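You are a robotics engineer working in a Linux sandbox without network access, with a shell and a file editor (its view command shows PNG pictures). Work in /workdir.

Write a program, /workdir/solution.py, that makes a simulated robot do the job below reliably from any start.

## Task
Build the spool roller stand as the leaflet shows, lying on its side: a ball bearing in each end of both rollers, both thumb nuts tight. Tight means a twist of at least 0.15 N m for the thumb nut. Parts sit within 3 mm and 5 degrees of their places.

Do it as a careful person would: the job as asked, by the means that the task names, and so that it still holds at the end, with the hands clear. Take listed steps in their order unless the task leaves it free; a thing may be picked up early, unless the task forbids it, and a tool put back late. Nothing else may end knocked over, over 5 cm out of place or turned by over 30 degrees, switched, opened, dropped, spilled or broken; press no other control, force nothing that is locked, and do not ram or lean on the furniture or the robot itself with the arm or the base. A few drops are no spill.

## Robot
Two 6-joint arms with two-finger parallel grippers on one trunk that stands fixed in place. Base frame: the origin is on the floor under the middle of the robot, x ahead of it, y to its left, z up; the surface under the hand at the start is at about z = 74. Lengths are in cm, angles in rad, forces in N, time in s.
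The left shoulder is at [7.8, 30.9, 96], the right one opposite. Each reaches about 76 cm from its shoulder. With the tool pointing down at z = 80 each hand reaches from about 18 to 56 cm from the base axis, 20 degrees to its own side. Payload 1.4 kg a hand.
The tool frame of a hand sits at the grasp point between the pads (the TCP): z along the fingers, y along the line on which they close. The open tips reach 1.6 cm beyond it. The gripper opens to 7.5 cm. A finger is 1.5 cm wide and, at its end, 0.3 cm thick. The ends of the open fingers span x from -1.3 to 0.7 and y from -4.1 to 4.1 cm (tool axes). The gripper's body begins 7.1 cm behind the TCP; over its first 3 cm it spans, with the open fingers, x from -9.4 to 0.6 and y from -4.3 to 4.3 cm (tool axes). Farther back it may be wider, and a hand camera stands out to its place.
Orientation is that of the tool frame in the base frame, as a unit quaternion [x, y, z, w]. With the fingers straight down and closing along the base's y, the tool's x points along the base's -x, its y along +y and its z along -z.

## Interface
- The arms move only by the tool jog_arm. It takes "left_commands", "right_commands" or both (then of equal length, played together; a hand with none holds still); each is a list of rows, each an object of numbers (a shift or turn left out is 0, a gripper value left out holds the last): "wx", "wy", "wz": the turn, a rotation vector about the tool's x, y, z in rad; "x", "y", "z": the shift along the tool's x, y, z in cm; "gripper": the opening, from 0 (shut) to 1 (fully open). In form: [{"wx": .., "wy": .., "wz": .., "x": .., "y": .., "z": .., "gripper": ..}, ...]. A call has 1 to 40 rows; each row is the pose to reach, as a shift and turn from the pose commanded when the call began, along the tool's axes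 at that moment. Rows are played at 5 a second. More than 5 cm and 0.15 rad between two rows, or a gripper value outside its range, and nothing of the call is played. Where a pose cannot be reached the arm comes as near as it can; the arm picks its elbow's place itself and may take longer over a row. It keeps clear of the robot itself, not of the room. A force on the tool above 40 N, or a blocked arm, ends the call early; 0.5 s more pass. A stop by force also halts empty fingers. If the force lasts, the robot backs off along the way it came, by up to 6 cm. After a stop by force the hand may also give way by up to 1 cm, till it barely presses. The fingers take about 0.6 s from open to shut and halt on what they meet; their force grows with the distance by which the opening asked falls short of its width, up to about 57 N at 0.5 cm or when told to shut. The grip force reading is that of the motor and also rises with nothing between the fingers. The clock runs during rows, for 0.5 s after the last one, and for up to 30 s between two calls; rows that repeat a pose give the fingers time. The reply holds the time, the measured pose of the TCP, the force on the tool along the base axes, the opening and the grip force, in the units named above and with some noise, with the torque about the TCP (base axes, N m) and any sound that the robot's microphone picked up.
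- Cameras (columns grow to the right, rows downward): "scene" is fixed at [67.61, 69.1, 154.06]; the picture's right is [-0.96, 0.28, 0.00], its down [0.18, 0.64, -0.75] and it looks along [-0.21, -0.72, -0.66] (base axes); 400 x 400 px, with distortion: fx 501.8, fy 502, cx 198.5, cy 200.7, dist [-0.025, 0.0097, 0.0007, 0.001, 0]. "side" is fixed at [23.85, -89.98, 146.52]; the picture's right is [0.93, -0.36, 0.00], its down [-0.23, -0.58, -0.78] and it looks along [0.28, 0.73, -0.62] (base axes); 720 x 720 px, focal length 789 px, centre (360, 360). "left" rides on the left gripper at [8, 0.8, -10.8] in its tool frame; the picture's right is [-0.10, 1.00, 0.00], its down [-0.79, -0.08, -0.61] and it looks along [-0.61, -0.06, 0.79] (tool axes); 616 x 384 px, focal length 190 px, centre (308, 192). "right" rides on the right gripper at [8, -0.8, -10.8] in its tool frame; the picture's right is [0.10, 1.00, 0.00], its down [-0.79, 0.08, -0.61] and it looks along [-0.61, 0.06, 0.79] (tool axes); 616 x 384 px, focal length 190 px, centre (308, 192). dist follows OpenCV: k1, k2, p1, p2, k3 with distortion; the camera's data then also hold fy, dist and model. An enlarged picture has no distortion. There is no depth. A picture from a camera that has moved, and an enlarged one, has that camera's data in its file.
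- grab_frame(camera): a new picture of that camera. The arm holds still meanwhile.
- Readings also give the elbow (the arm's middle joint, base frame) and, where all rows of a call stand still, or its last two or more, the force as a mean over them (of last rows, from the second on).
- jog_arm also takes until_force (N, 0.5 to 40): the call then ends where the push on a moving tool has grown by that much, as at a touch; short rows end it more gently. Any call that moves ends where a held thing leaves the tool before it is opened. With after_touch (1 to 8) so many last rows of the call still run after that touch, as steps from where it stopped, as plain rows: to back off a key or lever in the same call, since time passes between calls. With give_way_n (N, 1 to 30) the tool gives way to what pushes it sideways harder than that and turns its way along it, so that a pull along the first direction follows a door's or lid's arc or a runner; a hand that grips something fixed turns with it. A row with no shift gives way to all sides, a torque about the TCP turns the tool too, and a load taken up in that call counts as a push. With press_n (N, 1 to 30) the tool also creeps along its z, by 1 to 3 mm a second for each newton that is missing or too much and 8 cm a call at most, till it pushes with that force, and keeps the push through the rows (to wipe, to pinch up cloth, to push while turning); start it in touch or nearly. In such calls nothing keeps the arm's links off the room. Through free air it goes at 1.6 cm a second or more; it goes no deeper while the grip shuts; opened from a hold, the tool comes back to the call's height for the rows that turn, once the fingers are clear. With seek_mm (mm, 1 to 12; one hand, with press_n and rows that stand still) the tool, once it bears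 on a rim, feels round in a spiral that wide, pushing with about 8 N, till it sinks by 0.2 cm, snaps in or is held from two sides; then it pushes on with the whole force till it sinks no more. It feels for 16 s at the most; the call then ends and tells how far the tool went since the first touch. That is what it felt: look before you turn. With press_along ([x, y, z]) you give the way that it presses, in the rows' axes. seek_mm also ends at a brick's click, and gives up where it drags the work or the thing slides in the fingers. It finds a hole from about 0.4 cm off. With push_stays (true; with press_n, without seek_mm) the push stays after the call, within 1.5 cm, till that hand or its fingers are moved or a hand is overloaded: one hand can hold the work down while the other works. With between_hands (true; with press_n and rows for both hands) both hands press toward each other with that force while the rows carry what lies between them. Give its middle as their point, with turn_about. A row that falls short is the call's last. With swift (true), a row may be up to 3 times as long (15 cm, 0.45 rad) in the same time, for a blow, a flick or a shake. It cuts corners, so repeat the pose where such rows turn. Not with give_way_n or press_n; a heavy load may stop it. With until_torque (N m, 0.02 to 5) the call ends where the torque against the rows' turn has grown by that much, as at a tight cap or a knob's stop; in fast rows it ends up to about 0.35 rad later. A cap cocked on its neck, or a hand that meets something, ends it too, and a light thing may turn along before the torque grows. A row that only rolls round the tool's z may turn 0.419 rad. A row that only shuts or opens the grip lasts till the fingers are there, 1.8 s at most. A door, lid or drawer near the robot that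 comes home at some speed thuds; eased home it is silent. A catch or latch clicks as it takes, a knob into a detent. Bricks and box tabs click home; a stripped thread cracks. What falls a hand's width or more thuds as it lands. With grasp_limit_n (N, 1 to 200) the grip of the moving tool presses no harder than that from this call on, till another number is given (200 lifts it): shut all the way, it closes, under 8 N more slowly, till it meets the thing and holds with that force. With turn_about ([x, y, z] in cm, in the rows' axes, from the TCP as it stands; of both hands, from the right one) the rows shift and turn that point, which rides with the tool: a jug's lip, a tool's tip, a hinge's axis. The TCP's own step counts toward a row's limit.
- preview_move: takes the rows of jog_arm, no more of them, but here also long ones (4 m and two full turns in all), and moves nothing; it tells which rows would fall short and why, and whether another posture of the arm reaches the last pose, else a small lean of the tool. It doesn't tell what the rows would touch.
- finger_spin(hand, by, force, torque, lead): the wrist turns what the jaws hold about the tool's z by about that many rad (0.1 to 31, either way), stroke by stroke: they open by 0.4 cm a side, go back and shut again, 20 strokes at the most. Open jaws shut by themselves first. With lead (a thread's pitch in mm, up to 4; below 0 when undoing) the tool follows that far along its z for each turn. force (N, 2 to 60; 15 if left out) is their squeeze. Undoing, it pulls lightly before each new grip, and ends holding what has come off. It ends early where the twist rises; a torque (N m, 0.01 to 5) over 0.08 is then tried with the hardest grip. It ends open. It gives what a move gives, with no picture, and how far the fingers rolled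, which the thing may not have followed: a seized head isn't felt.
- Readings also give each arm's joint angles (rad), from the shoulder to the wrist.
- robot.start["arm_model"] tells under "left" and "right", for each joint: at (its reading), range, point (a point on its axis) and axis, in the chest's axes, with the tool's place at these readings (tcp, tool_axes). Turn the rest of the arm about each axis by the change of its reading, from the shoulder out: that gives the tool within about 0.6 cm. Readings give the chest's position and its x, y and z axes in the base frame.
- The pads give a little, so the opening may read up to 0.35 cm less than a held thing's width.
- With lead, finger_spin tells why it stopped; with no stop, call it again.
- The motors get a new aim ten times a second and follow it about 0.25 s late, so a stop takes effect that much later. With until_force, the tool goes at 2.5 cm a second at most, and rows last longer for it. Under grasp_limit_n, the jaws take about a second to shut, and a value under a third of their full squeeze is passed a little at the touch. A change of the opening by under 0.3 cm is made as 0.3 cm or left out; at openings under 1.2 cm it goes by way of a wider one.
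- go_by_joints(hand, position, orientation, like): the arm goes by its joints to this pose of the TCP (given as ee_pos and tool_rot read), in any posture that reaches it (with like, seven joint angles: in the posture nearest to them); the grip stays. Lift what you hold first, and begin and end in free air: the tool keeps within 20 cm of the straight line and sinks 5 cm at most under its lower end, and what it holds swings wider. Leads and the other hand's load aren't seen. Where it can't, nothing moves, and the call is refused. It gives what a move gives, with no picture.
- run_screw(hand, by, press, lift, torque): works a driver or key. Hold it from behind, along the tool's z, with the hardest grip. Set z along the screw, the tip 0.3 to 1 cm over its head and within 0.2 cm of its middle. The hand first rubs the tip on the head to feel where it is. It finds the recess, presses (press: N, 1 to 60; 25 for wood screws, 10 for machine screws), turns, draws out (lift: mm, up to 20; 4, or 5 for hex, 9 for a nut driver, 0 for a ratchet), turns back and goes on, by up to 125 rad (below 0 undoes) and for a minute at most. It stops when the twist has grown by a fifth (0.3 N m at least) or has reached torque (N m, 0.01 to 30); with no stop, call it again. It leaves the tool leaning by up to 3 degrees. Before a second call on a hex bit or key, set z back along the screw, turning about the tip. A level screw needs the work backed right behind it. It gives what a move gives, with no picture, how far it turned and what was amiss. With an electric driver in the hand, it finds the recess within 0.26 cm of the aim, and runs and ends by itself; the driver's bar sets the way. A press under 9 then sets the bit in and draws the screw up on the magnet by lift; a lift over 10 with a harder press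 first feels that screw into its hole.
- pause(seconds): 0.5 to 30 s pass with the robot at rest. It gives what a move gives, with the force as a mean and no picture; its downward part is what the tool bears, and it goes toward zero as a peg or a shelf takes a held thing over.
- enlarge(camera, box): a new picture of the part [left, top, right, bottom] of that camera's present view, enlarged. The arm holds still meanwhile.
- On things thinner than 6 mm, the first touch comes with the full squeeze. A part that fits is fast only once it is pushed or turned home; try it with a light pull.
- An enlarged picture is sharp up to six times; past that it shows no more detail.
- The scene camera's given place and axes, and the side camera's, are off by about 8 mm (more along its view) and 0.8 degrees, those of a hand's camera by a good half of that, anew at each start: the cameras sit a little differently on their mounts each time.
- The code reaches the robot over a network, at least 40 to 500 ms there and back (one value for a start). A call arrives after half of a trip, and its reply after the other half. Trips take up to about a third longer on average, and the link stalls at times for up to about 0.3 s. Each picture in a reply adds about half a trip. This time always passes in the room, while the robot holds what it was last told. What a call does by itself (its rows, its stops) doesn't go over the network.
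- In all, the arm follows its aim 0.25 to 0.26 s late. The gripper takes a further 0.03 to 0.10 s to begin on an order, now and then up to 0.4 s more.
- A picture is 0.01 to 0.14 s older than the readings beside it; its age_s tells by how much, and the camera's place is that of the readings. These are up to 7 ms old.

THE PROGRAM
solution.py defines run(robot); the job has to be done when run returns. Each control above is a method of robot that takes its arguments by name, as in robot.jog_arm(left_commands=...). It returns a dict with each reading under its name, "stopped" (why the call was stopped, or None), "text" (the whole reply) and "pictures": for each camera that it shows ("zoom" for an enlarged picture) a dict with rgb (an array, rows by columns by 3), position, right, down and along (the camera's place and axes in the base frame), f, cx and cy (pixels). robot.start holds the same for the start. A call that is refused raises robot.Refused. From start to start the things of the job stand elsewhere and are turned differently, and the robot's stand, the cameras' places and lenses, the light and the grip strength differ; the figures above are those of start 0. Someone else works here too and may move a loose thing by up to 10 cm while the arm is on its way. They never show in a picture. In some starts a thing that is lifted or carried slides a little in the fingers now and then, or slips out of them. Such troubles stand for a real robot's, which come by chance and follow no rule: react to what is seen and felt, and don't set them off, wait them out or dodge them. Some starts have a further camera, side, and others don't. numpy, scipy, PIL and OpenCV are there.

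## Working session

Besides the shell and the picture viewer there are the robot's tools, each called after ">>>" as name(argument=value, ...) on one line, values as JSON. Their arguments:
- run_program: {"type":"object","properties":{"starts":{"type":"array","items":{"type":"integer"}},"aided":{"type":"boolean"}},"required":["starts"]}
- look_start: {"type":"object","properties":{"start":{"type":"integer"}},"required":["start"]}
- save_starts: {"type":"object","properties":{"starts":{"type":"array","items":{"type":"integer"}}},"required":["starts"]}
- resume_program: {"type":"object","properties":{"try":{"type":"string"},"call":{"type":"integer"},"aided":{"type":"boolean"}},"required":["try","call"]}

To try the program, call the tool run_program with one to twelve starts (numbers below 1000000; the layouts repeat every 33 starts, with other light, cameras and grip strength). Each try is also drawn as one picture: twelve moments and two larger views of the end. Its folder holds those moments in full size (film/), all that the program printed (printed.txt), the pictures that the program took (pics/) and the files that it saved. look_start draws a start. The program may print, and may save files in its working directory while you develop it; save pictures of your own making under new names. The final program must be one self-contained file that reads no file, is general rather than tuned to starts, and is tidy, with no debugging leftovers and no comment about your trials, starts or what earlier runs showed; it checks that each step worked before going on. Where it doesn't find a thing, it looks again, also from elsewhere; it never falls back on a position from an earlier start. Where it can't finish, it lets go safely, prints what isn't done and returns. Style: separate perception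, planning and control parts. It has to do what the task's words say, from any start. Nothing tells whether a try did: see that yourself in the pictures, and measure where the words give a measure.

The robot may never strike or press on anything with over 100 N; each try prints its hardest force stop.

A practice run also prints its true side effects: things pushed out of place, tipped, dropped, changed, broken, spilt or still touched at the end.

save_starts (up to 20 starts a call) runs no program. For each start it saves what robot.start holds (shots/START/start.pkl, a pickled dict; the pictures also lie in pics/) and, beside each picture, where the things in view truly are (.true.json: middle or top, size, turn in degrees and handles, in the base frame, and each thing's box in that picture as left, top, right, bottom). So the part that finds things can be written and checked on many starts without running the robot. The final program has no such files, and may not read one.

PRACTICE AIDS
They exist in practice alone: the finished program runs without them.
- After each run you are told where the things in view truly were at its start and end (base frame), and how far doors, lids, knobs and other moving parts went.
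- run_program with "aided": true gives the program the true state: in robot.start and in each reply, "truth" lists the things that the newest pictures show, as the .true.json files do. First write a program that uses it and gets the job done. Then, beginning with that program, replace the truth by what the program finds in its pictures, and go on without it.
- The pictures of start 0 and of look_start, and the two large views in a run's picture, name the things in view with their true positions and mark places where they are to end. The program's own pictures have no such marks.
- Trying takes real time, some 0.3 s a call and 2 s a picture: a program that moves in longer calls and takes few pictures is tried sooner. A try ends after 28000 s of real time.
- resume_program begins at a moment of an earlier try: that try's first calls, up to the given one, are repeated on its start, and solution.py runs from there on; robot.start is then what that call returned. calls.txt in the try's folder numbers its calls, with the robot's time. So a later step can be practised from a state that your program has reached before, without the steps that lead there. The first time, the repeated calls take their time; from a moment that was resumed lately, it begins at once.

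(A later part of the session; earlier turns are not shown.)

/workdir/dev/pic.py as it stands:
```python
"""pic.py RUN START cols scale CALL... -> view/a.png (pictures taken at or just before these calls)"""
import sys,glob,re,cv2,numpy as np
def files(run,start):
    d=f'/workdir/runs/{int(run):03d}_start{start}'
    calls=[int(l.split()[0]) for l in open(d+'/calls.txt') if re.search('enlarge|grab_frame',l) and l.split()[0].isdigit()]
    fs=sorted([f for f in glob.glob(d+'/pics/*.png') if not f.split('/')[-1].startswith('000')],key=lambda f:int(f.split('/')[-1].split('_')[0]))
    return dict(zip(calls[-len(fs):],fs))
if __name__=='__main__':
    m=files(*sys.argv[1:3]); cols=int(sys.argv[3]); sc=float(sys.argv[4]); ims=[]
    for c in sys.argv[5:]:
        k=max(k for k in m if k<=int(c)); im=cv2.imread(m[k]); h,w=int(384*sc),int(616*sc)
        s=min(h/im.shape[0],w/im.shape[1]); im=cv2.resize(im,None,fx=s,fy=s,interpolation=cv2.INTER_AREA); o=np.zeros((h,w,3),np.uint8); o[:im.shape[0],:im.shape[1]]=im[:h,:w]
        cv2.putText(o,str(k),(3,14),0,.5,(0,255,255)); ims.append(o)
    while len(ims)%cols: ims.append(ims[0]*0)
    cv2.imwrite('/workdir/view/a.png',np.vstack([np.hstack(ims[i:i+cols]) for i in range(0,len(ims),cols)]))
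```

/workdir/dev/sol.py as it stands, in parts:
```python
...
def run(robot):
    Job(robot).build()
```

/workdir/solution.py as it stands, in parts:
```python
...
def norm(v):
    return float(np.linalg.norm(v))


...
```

View /workdir/view/r49.png

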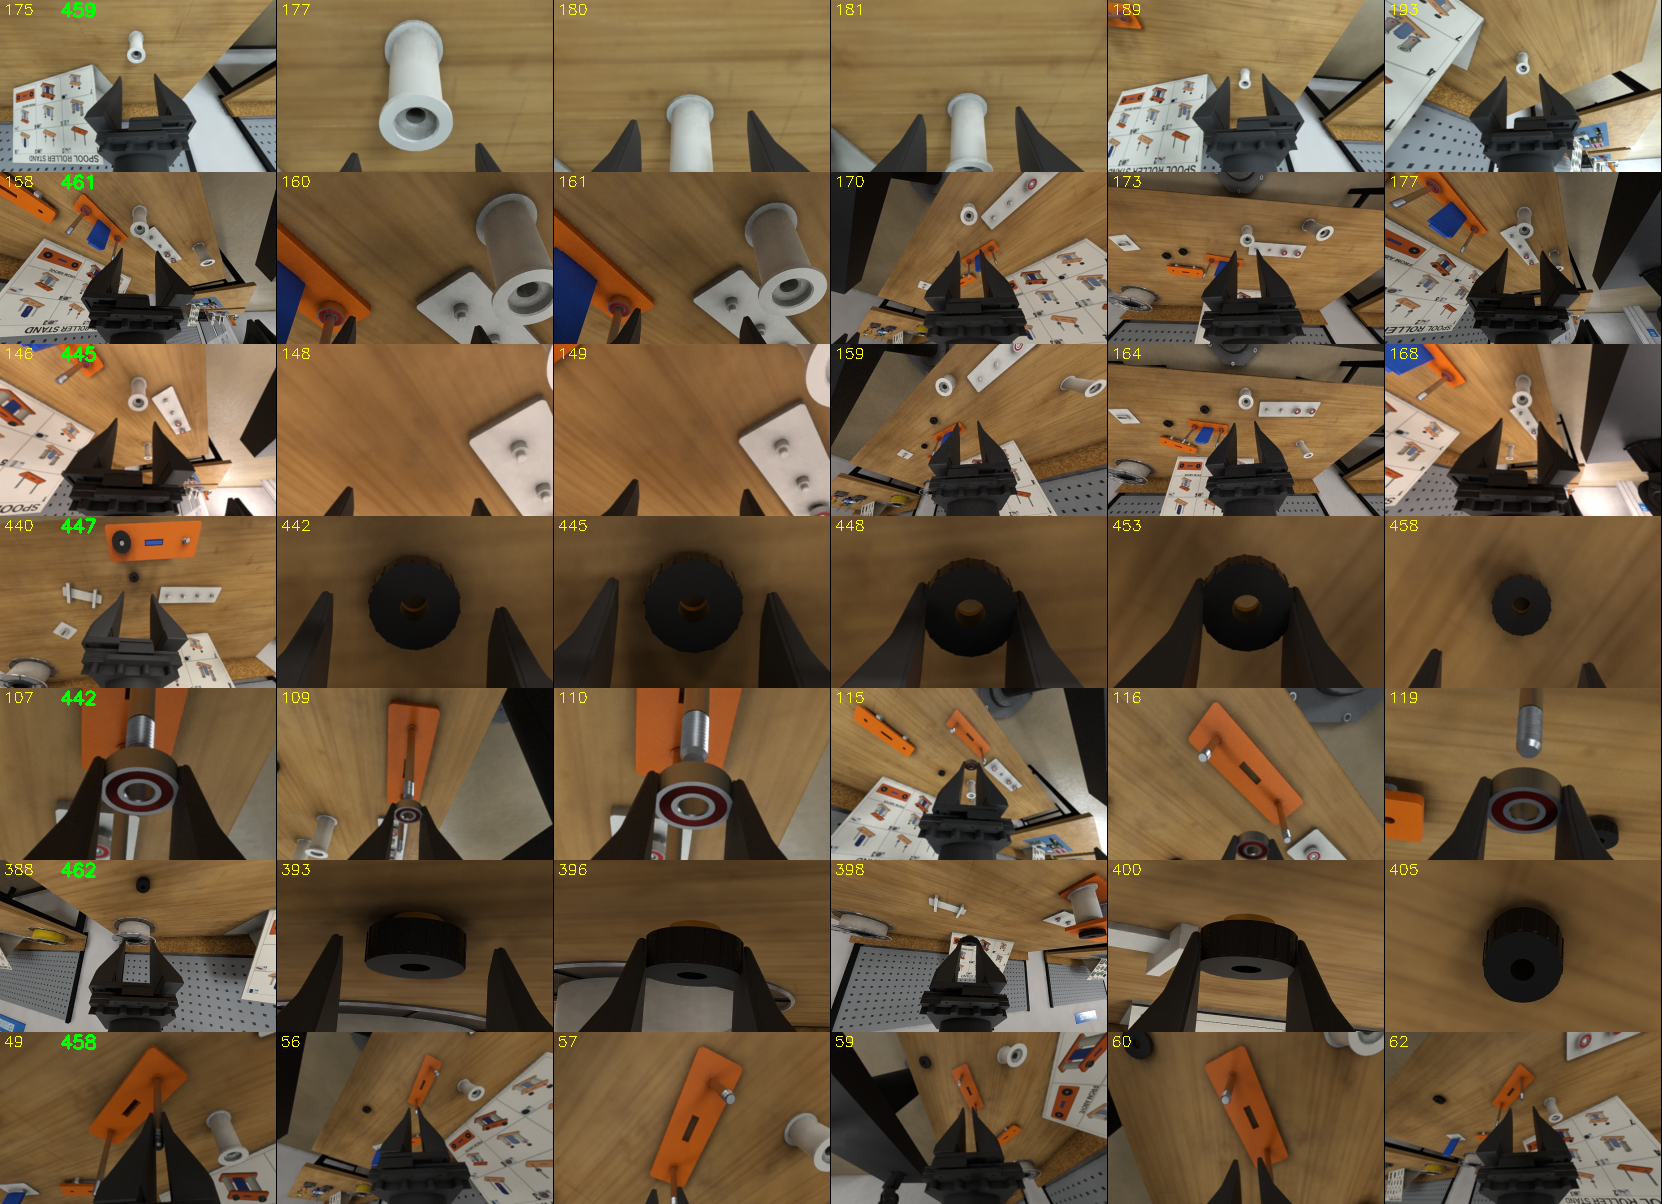

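```bash
cd /workdir; python3 - <<'E'
import numpy as np
# plate(x,y,turn) | round parts (x,y) | brace, side plate (x,y,turn): true end places as reported
D={442:((37.3,-6.1,89),[(37.4,-.9),(37.3,-11.3),(37.2,-11.3),(37.4,-.9),(37.4,-.9),(37.2,-11.3),(37.4,-.9),(37.2,-11.3)],[(37.3,-6.1,-91),(37.3,-6.0,-91)]),
443:((43.4,7.9,-79),[(42.4,13.1),(42.4,13.0),(44.3,2.9),(42.4,13.1),(44.4,2.9),(44.4,2.8),(42.4,13.1),(44.3,2.8)],[(43.4,7.9,-79),(43.4,7.9,-80)]),
444:((38.6,-2.5,-93),[(38.8,2.7),(38.4,-7.7),(38.3,-7.7),(38.8,2.7),(38.9,2.6),(38.3,-7.7),(38.8,2.7),(38.3,-7.7)],[(38.6,-2.5,-93),(38.6,-2.5,-93)]),
457:((39.3,-3.1,-99),[(38.6,-8.2),(38.6,-8.2),(40.1,2.1),(40.1,2.1),(40.2,2.1),(38.6,-8.2),(38.5,-8.2),(40.1,2.1)],[(39.4,-3.0,-99),(39.3,-3.0,-99)]),
458:((39.2,-.3,-92),[(39.4,4.9),(39.1,-5.5),(39.4,4.9),(39.0,-5.5),(39.4,4.8),(39.0,-5.5),(39.0,-5.5),(39.4,4.9)],[(39.2,-.3,-92),(39.2,-.3,-93)]),
459:((39.7,.4,89),[(39.8,5.6),(39.7,-4.8),(39.6,-4.8),(39.6,-4.8),(39.8,5.5),(39.8,5.6),(39.6,-4.8),(39.8,5.6)],[(39.7,.4,-91),(39.7,.4,88)]),
460:((42.1,-1.4,-92),[(42.3,3.8),(42.0,-6.6),(42.3,3.8),(42.0,-6.6),(42.3,3.8),(42.0,-6.6),(42.0,-6.6),(42.3,3.8)],[(42.1,-1.4,-92),(42.1,-1.4,89)]),
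461:((46.9,-1.2,-100),[(46.0,-6.3),(46.0,-6.3),(47.9,3.9),(47.9,3.9),(47.9,3.9),(46.0,-6.3),(46.0,-6.3),(47.9,3.9)],[(46.9,-1.2,-101),(46.9,-1.2,-101)]),
462:((37.4,1.4,-93),[(37.6,6.7),(37.2,-3.7),(37.2,-3.7),(37.6,6.7),(37.6,6.6),(37.1,-3.7),(37.6,6.6)],[(37.4,1.4,-92),(37.4,1.4,-93)]),
445:((43.2,-3.7,-99),[(42.4,-8.8),(42.4,-8.8),(43.9,1.5),(43.9,1.4),(43.9,1.4),(42.4,-8.8),(42.4,-8.8),(43.9,1.5)],[(43.2,-3.7,-98),(43.2,-3.7,-99)]),
446:((40.0,1.4,87),[(40.3,6.6),(40.3,6.5),(39.7,-3.8),(40.3,6.6),(39.8,-3.8),(39.8,-3.8),(39.7,-3.8),(40.3,6.6)],[(40.0,1.4,-93),(40.0,1.4,-94)]),
447:((35.3,-3.3,88),[(35.2,-8.5),(35.2,-8.5),(35.2,-8.5),(35.4,1.9),(35.4,1.9),(35.4,1.9),(35.1,-8.5)],[(35.3,-3.3,-91),(35.3,-3.3,-92)])}
for s,((x,y,t),R,F) in D.items():
    u=np.array([np.cos(np.radians(t)),np.sin(np.radians(t))]); ax=np.array([x,y])+np.outer([-5.2,5.2],u)
    e=[np.linalg.norm(ax-p,axis=1).min() for p in R]+[np.hypot(a-x,b-y) for a,b,_ in F]
    print(s,'parts',len(e),'worst %.1f mm'%(10*max(e)),'worst turn',max(abs((c-t+90)%180-90) for *_,c in F))
E
cmp solution.py runs/049_start447/solution.py && echo "solution.py is the file that was tried"
cd dev; python3 - <<'E'
import pic,cv2,numpy as np,subprocess
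rows=[]
for s in (462,447):
    m=pic.files(49,s); W=[c for c,f in m.items() if 'zoom' not in f]; print(s,W[10:])
E

```

```text
442 parts 10 worst 1.0 mm worst turn 0
443 parts 10 worst 1.4 mm worst turn 1
444 parts 10 worst 1.0 mm worst turn 0
457 parts 10 worst 1.4 mm worst turn 0
458 parts 10 worst 1.0 mm worst turn 1
459 parts 10 worst 1.0 mm worst turn 1
460 parts 10 worst 0.8 mm worst turn 1
461 parts 10 worst 1.0 mm worst turn 1
462 parts 9 worst 1.3 mm worst turn 1
445 parts 10 worst 1.3 mm worst turn 1
446 parts 10 worst 1.0 mm worst turn 1
447 parts 9 worst 0.8 mm worst turn 1
solution.py is the file that was tried
462 [41, 51, 61, 88, 116, 149, 176, 203, 235, 268, 306, 317, 388, 398, 409, 421]
447 [44, 55, 65, 109, 145, 183, 214, 244, 288, 318, 356, 367, 440, 451, 462, 473]
```

```bash
cd /workdir/dev; python3 - <<'E'
import subprocess,cv2,numpy as np,pic
rows=[]
for s,lo,hi in ((462,105,148),(447,305,345)):
    m=pic.files(49,s); cs=[c for c in m if lo<=c<=hi]; print(s,cs)
    cs=[cs[i] for i in np.linspace(0,len(cs)-1,10).round().astype(int)]
    subprocess.run(['python3','pic.py','49',str(s),'5','0.52',*map(str,cs)])
    im=cv2.imread('../view/a.png'); cv2.putText(im,str(s),(60,16),0,.6,(0,255,0),2); rows.append(im)
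cv2.imwrite('../view/r49b.png',np.vstack(rows))
E
```

```text
462 [105, 108, 109, 112, 113, 116, 118, 121, 124, 126, 127, 129, 130, 132, 133, 135, 136, 138, 139, 141, 142, 145, 146]
447 [305, 307, 308, 310, 311, 314, 315, 318, 320, 323, 326, 328, 329, 331, 332, 334, 335, 337, 338, 340, 341, 343, 344]
```

View /workdir/view/r49b.png

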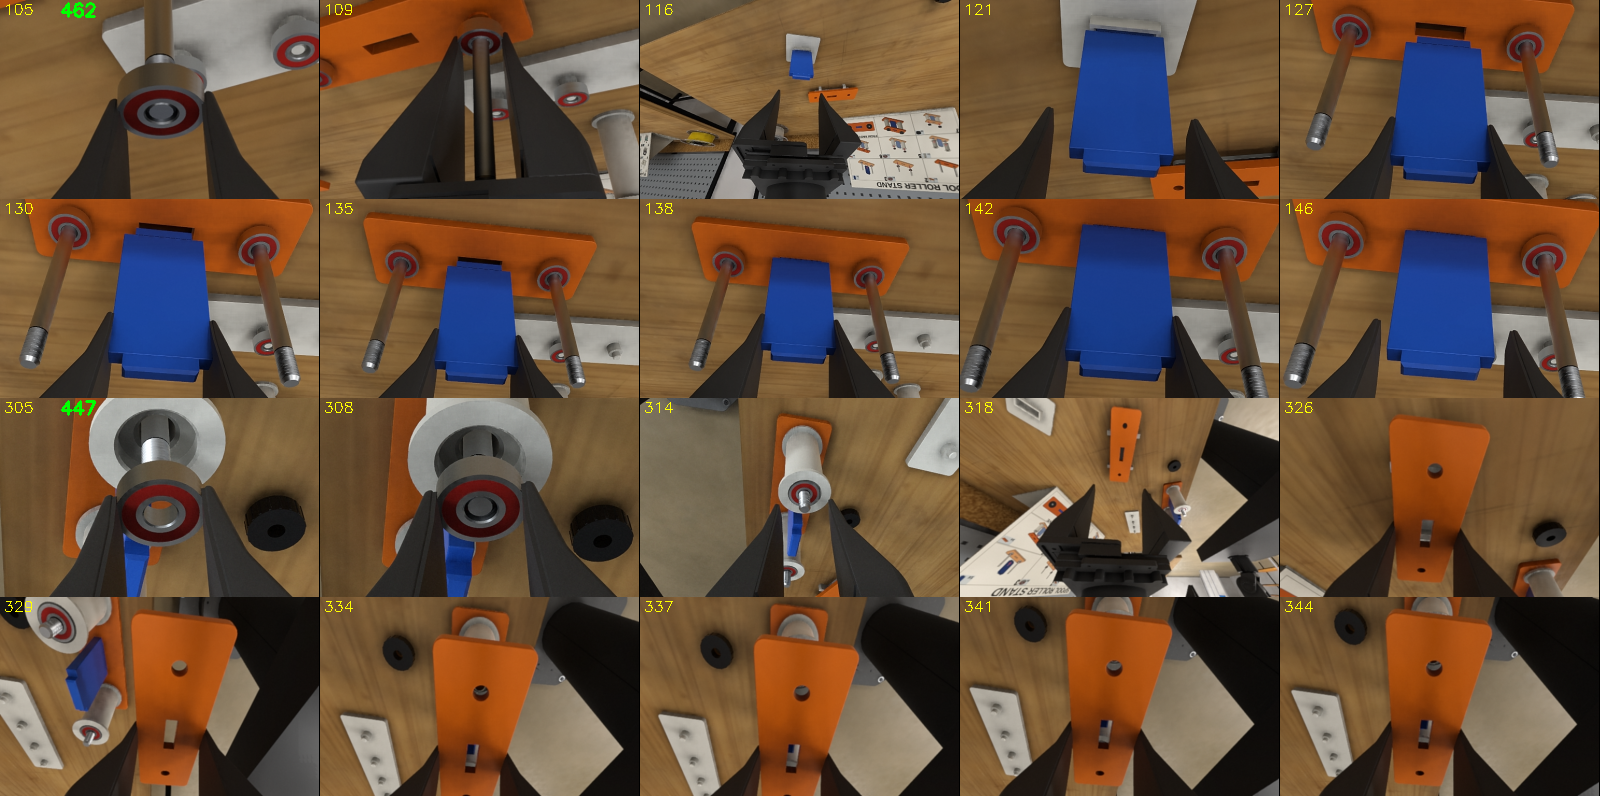

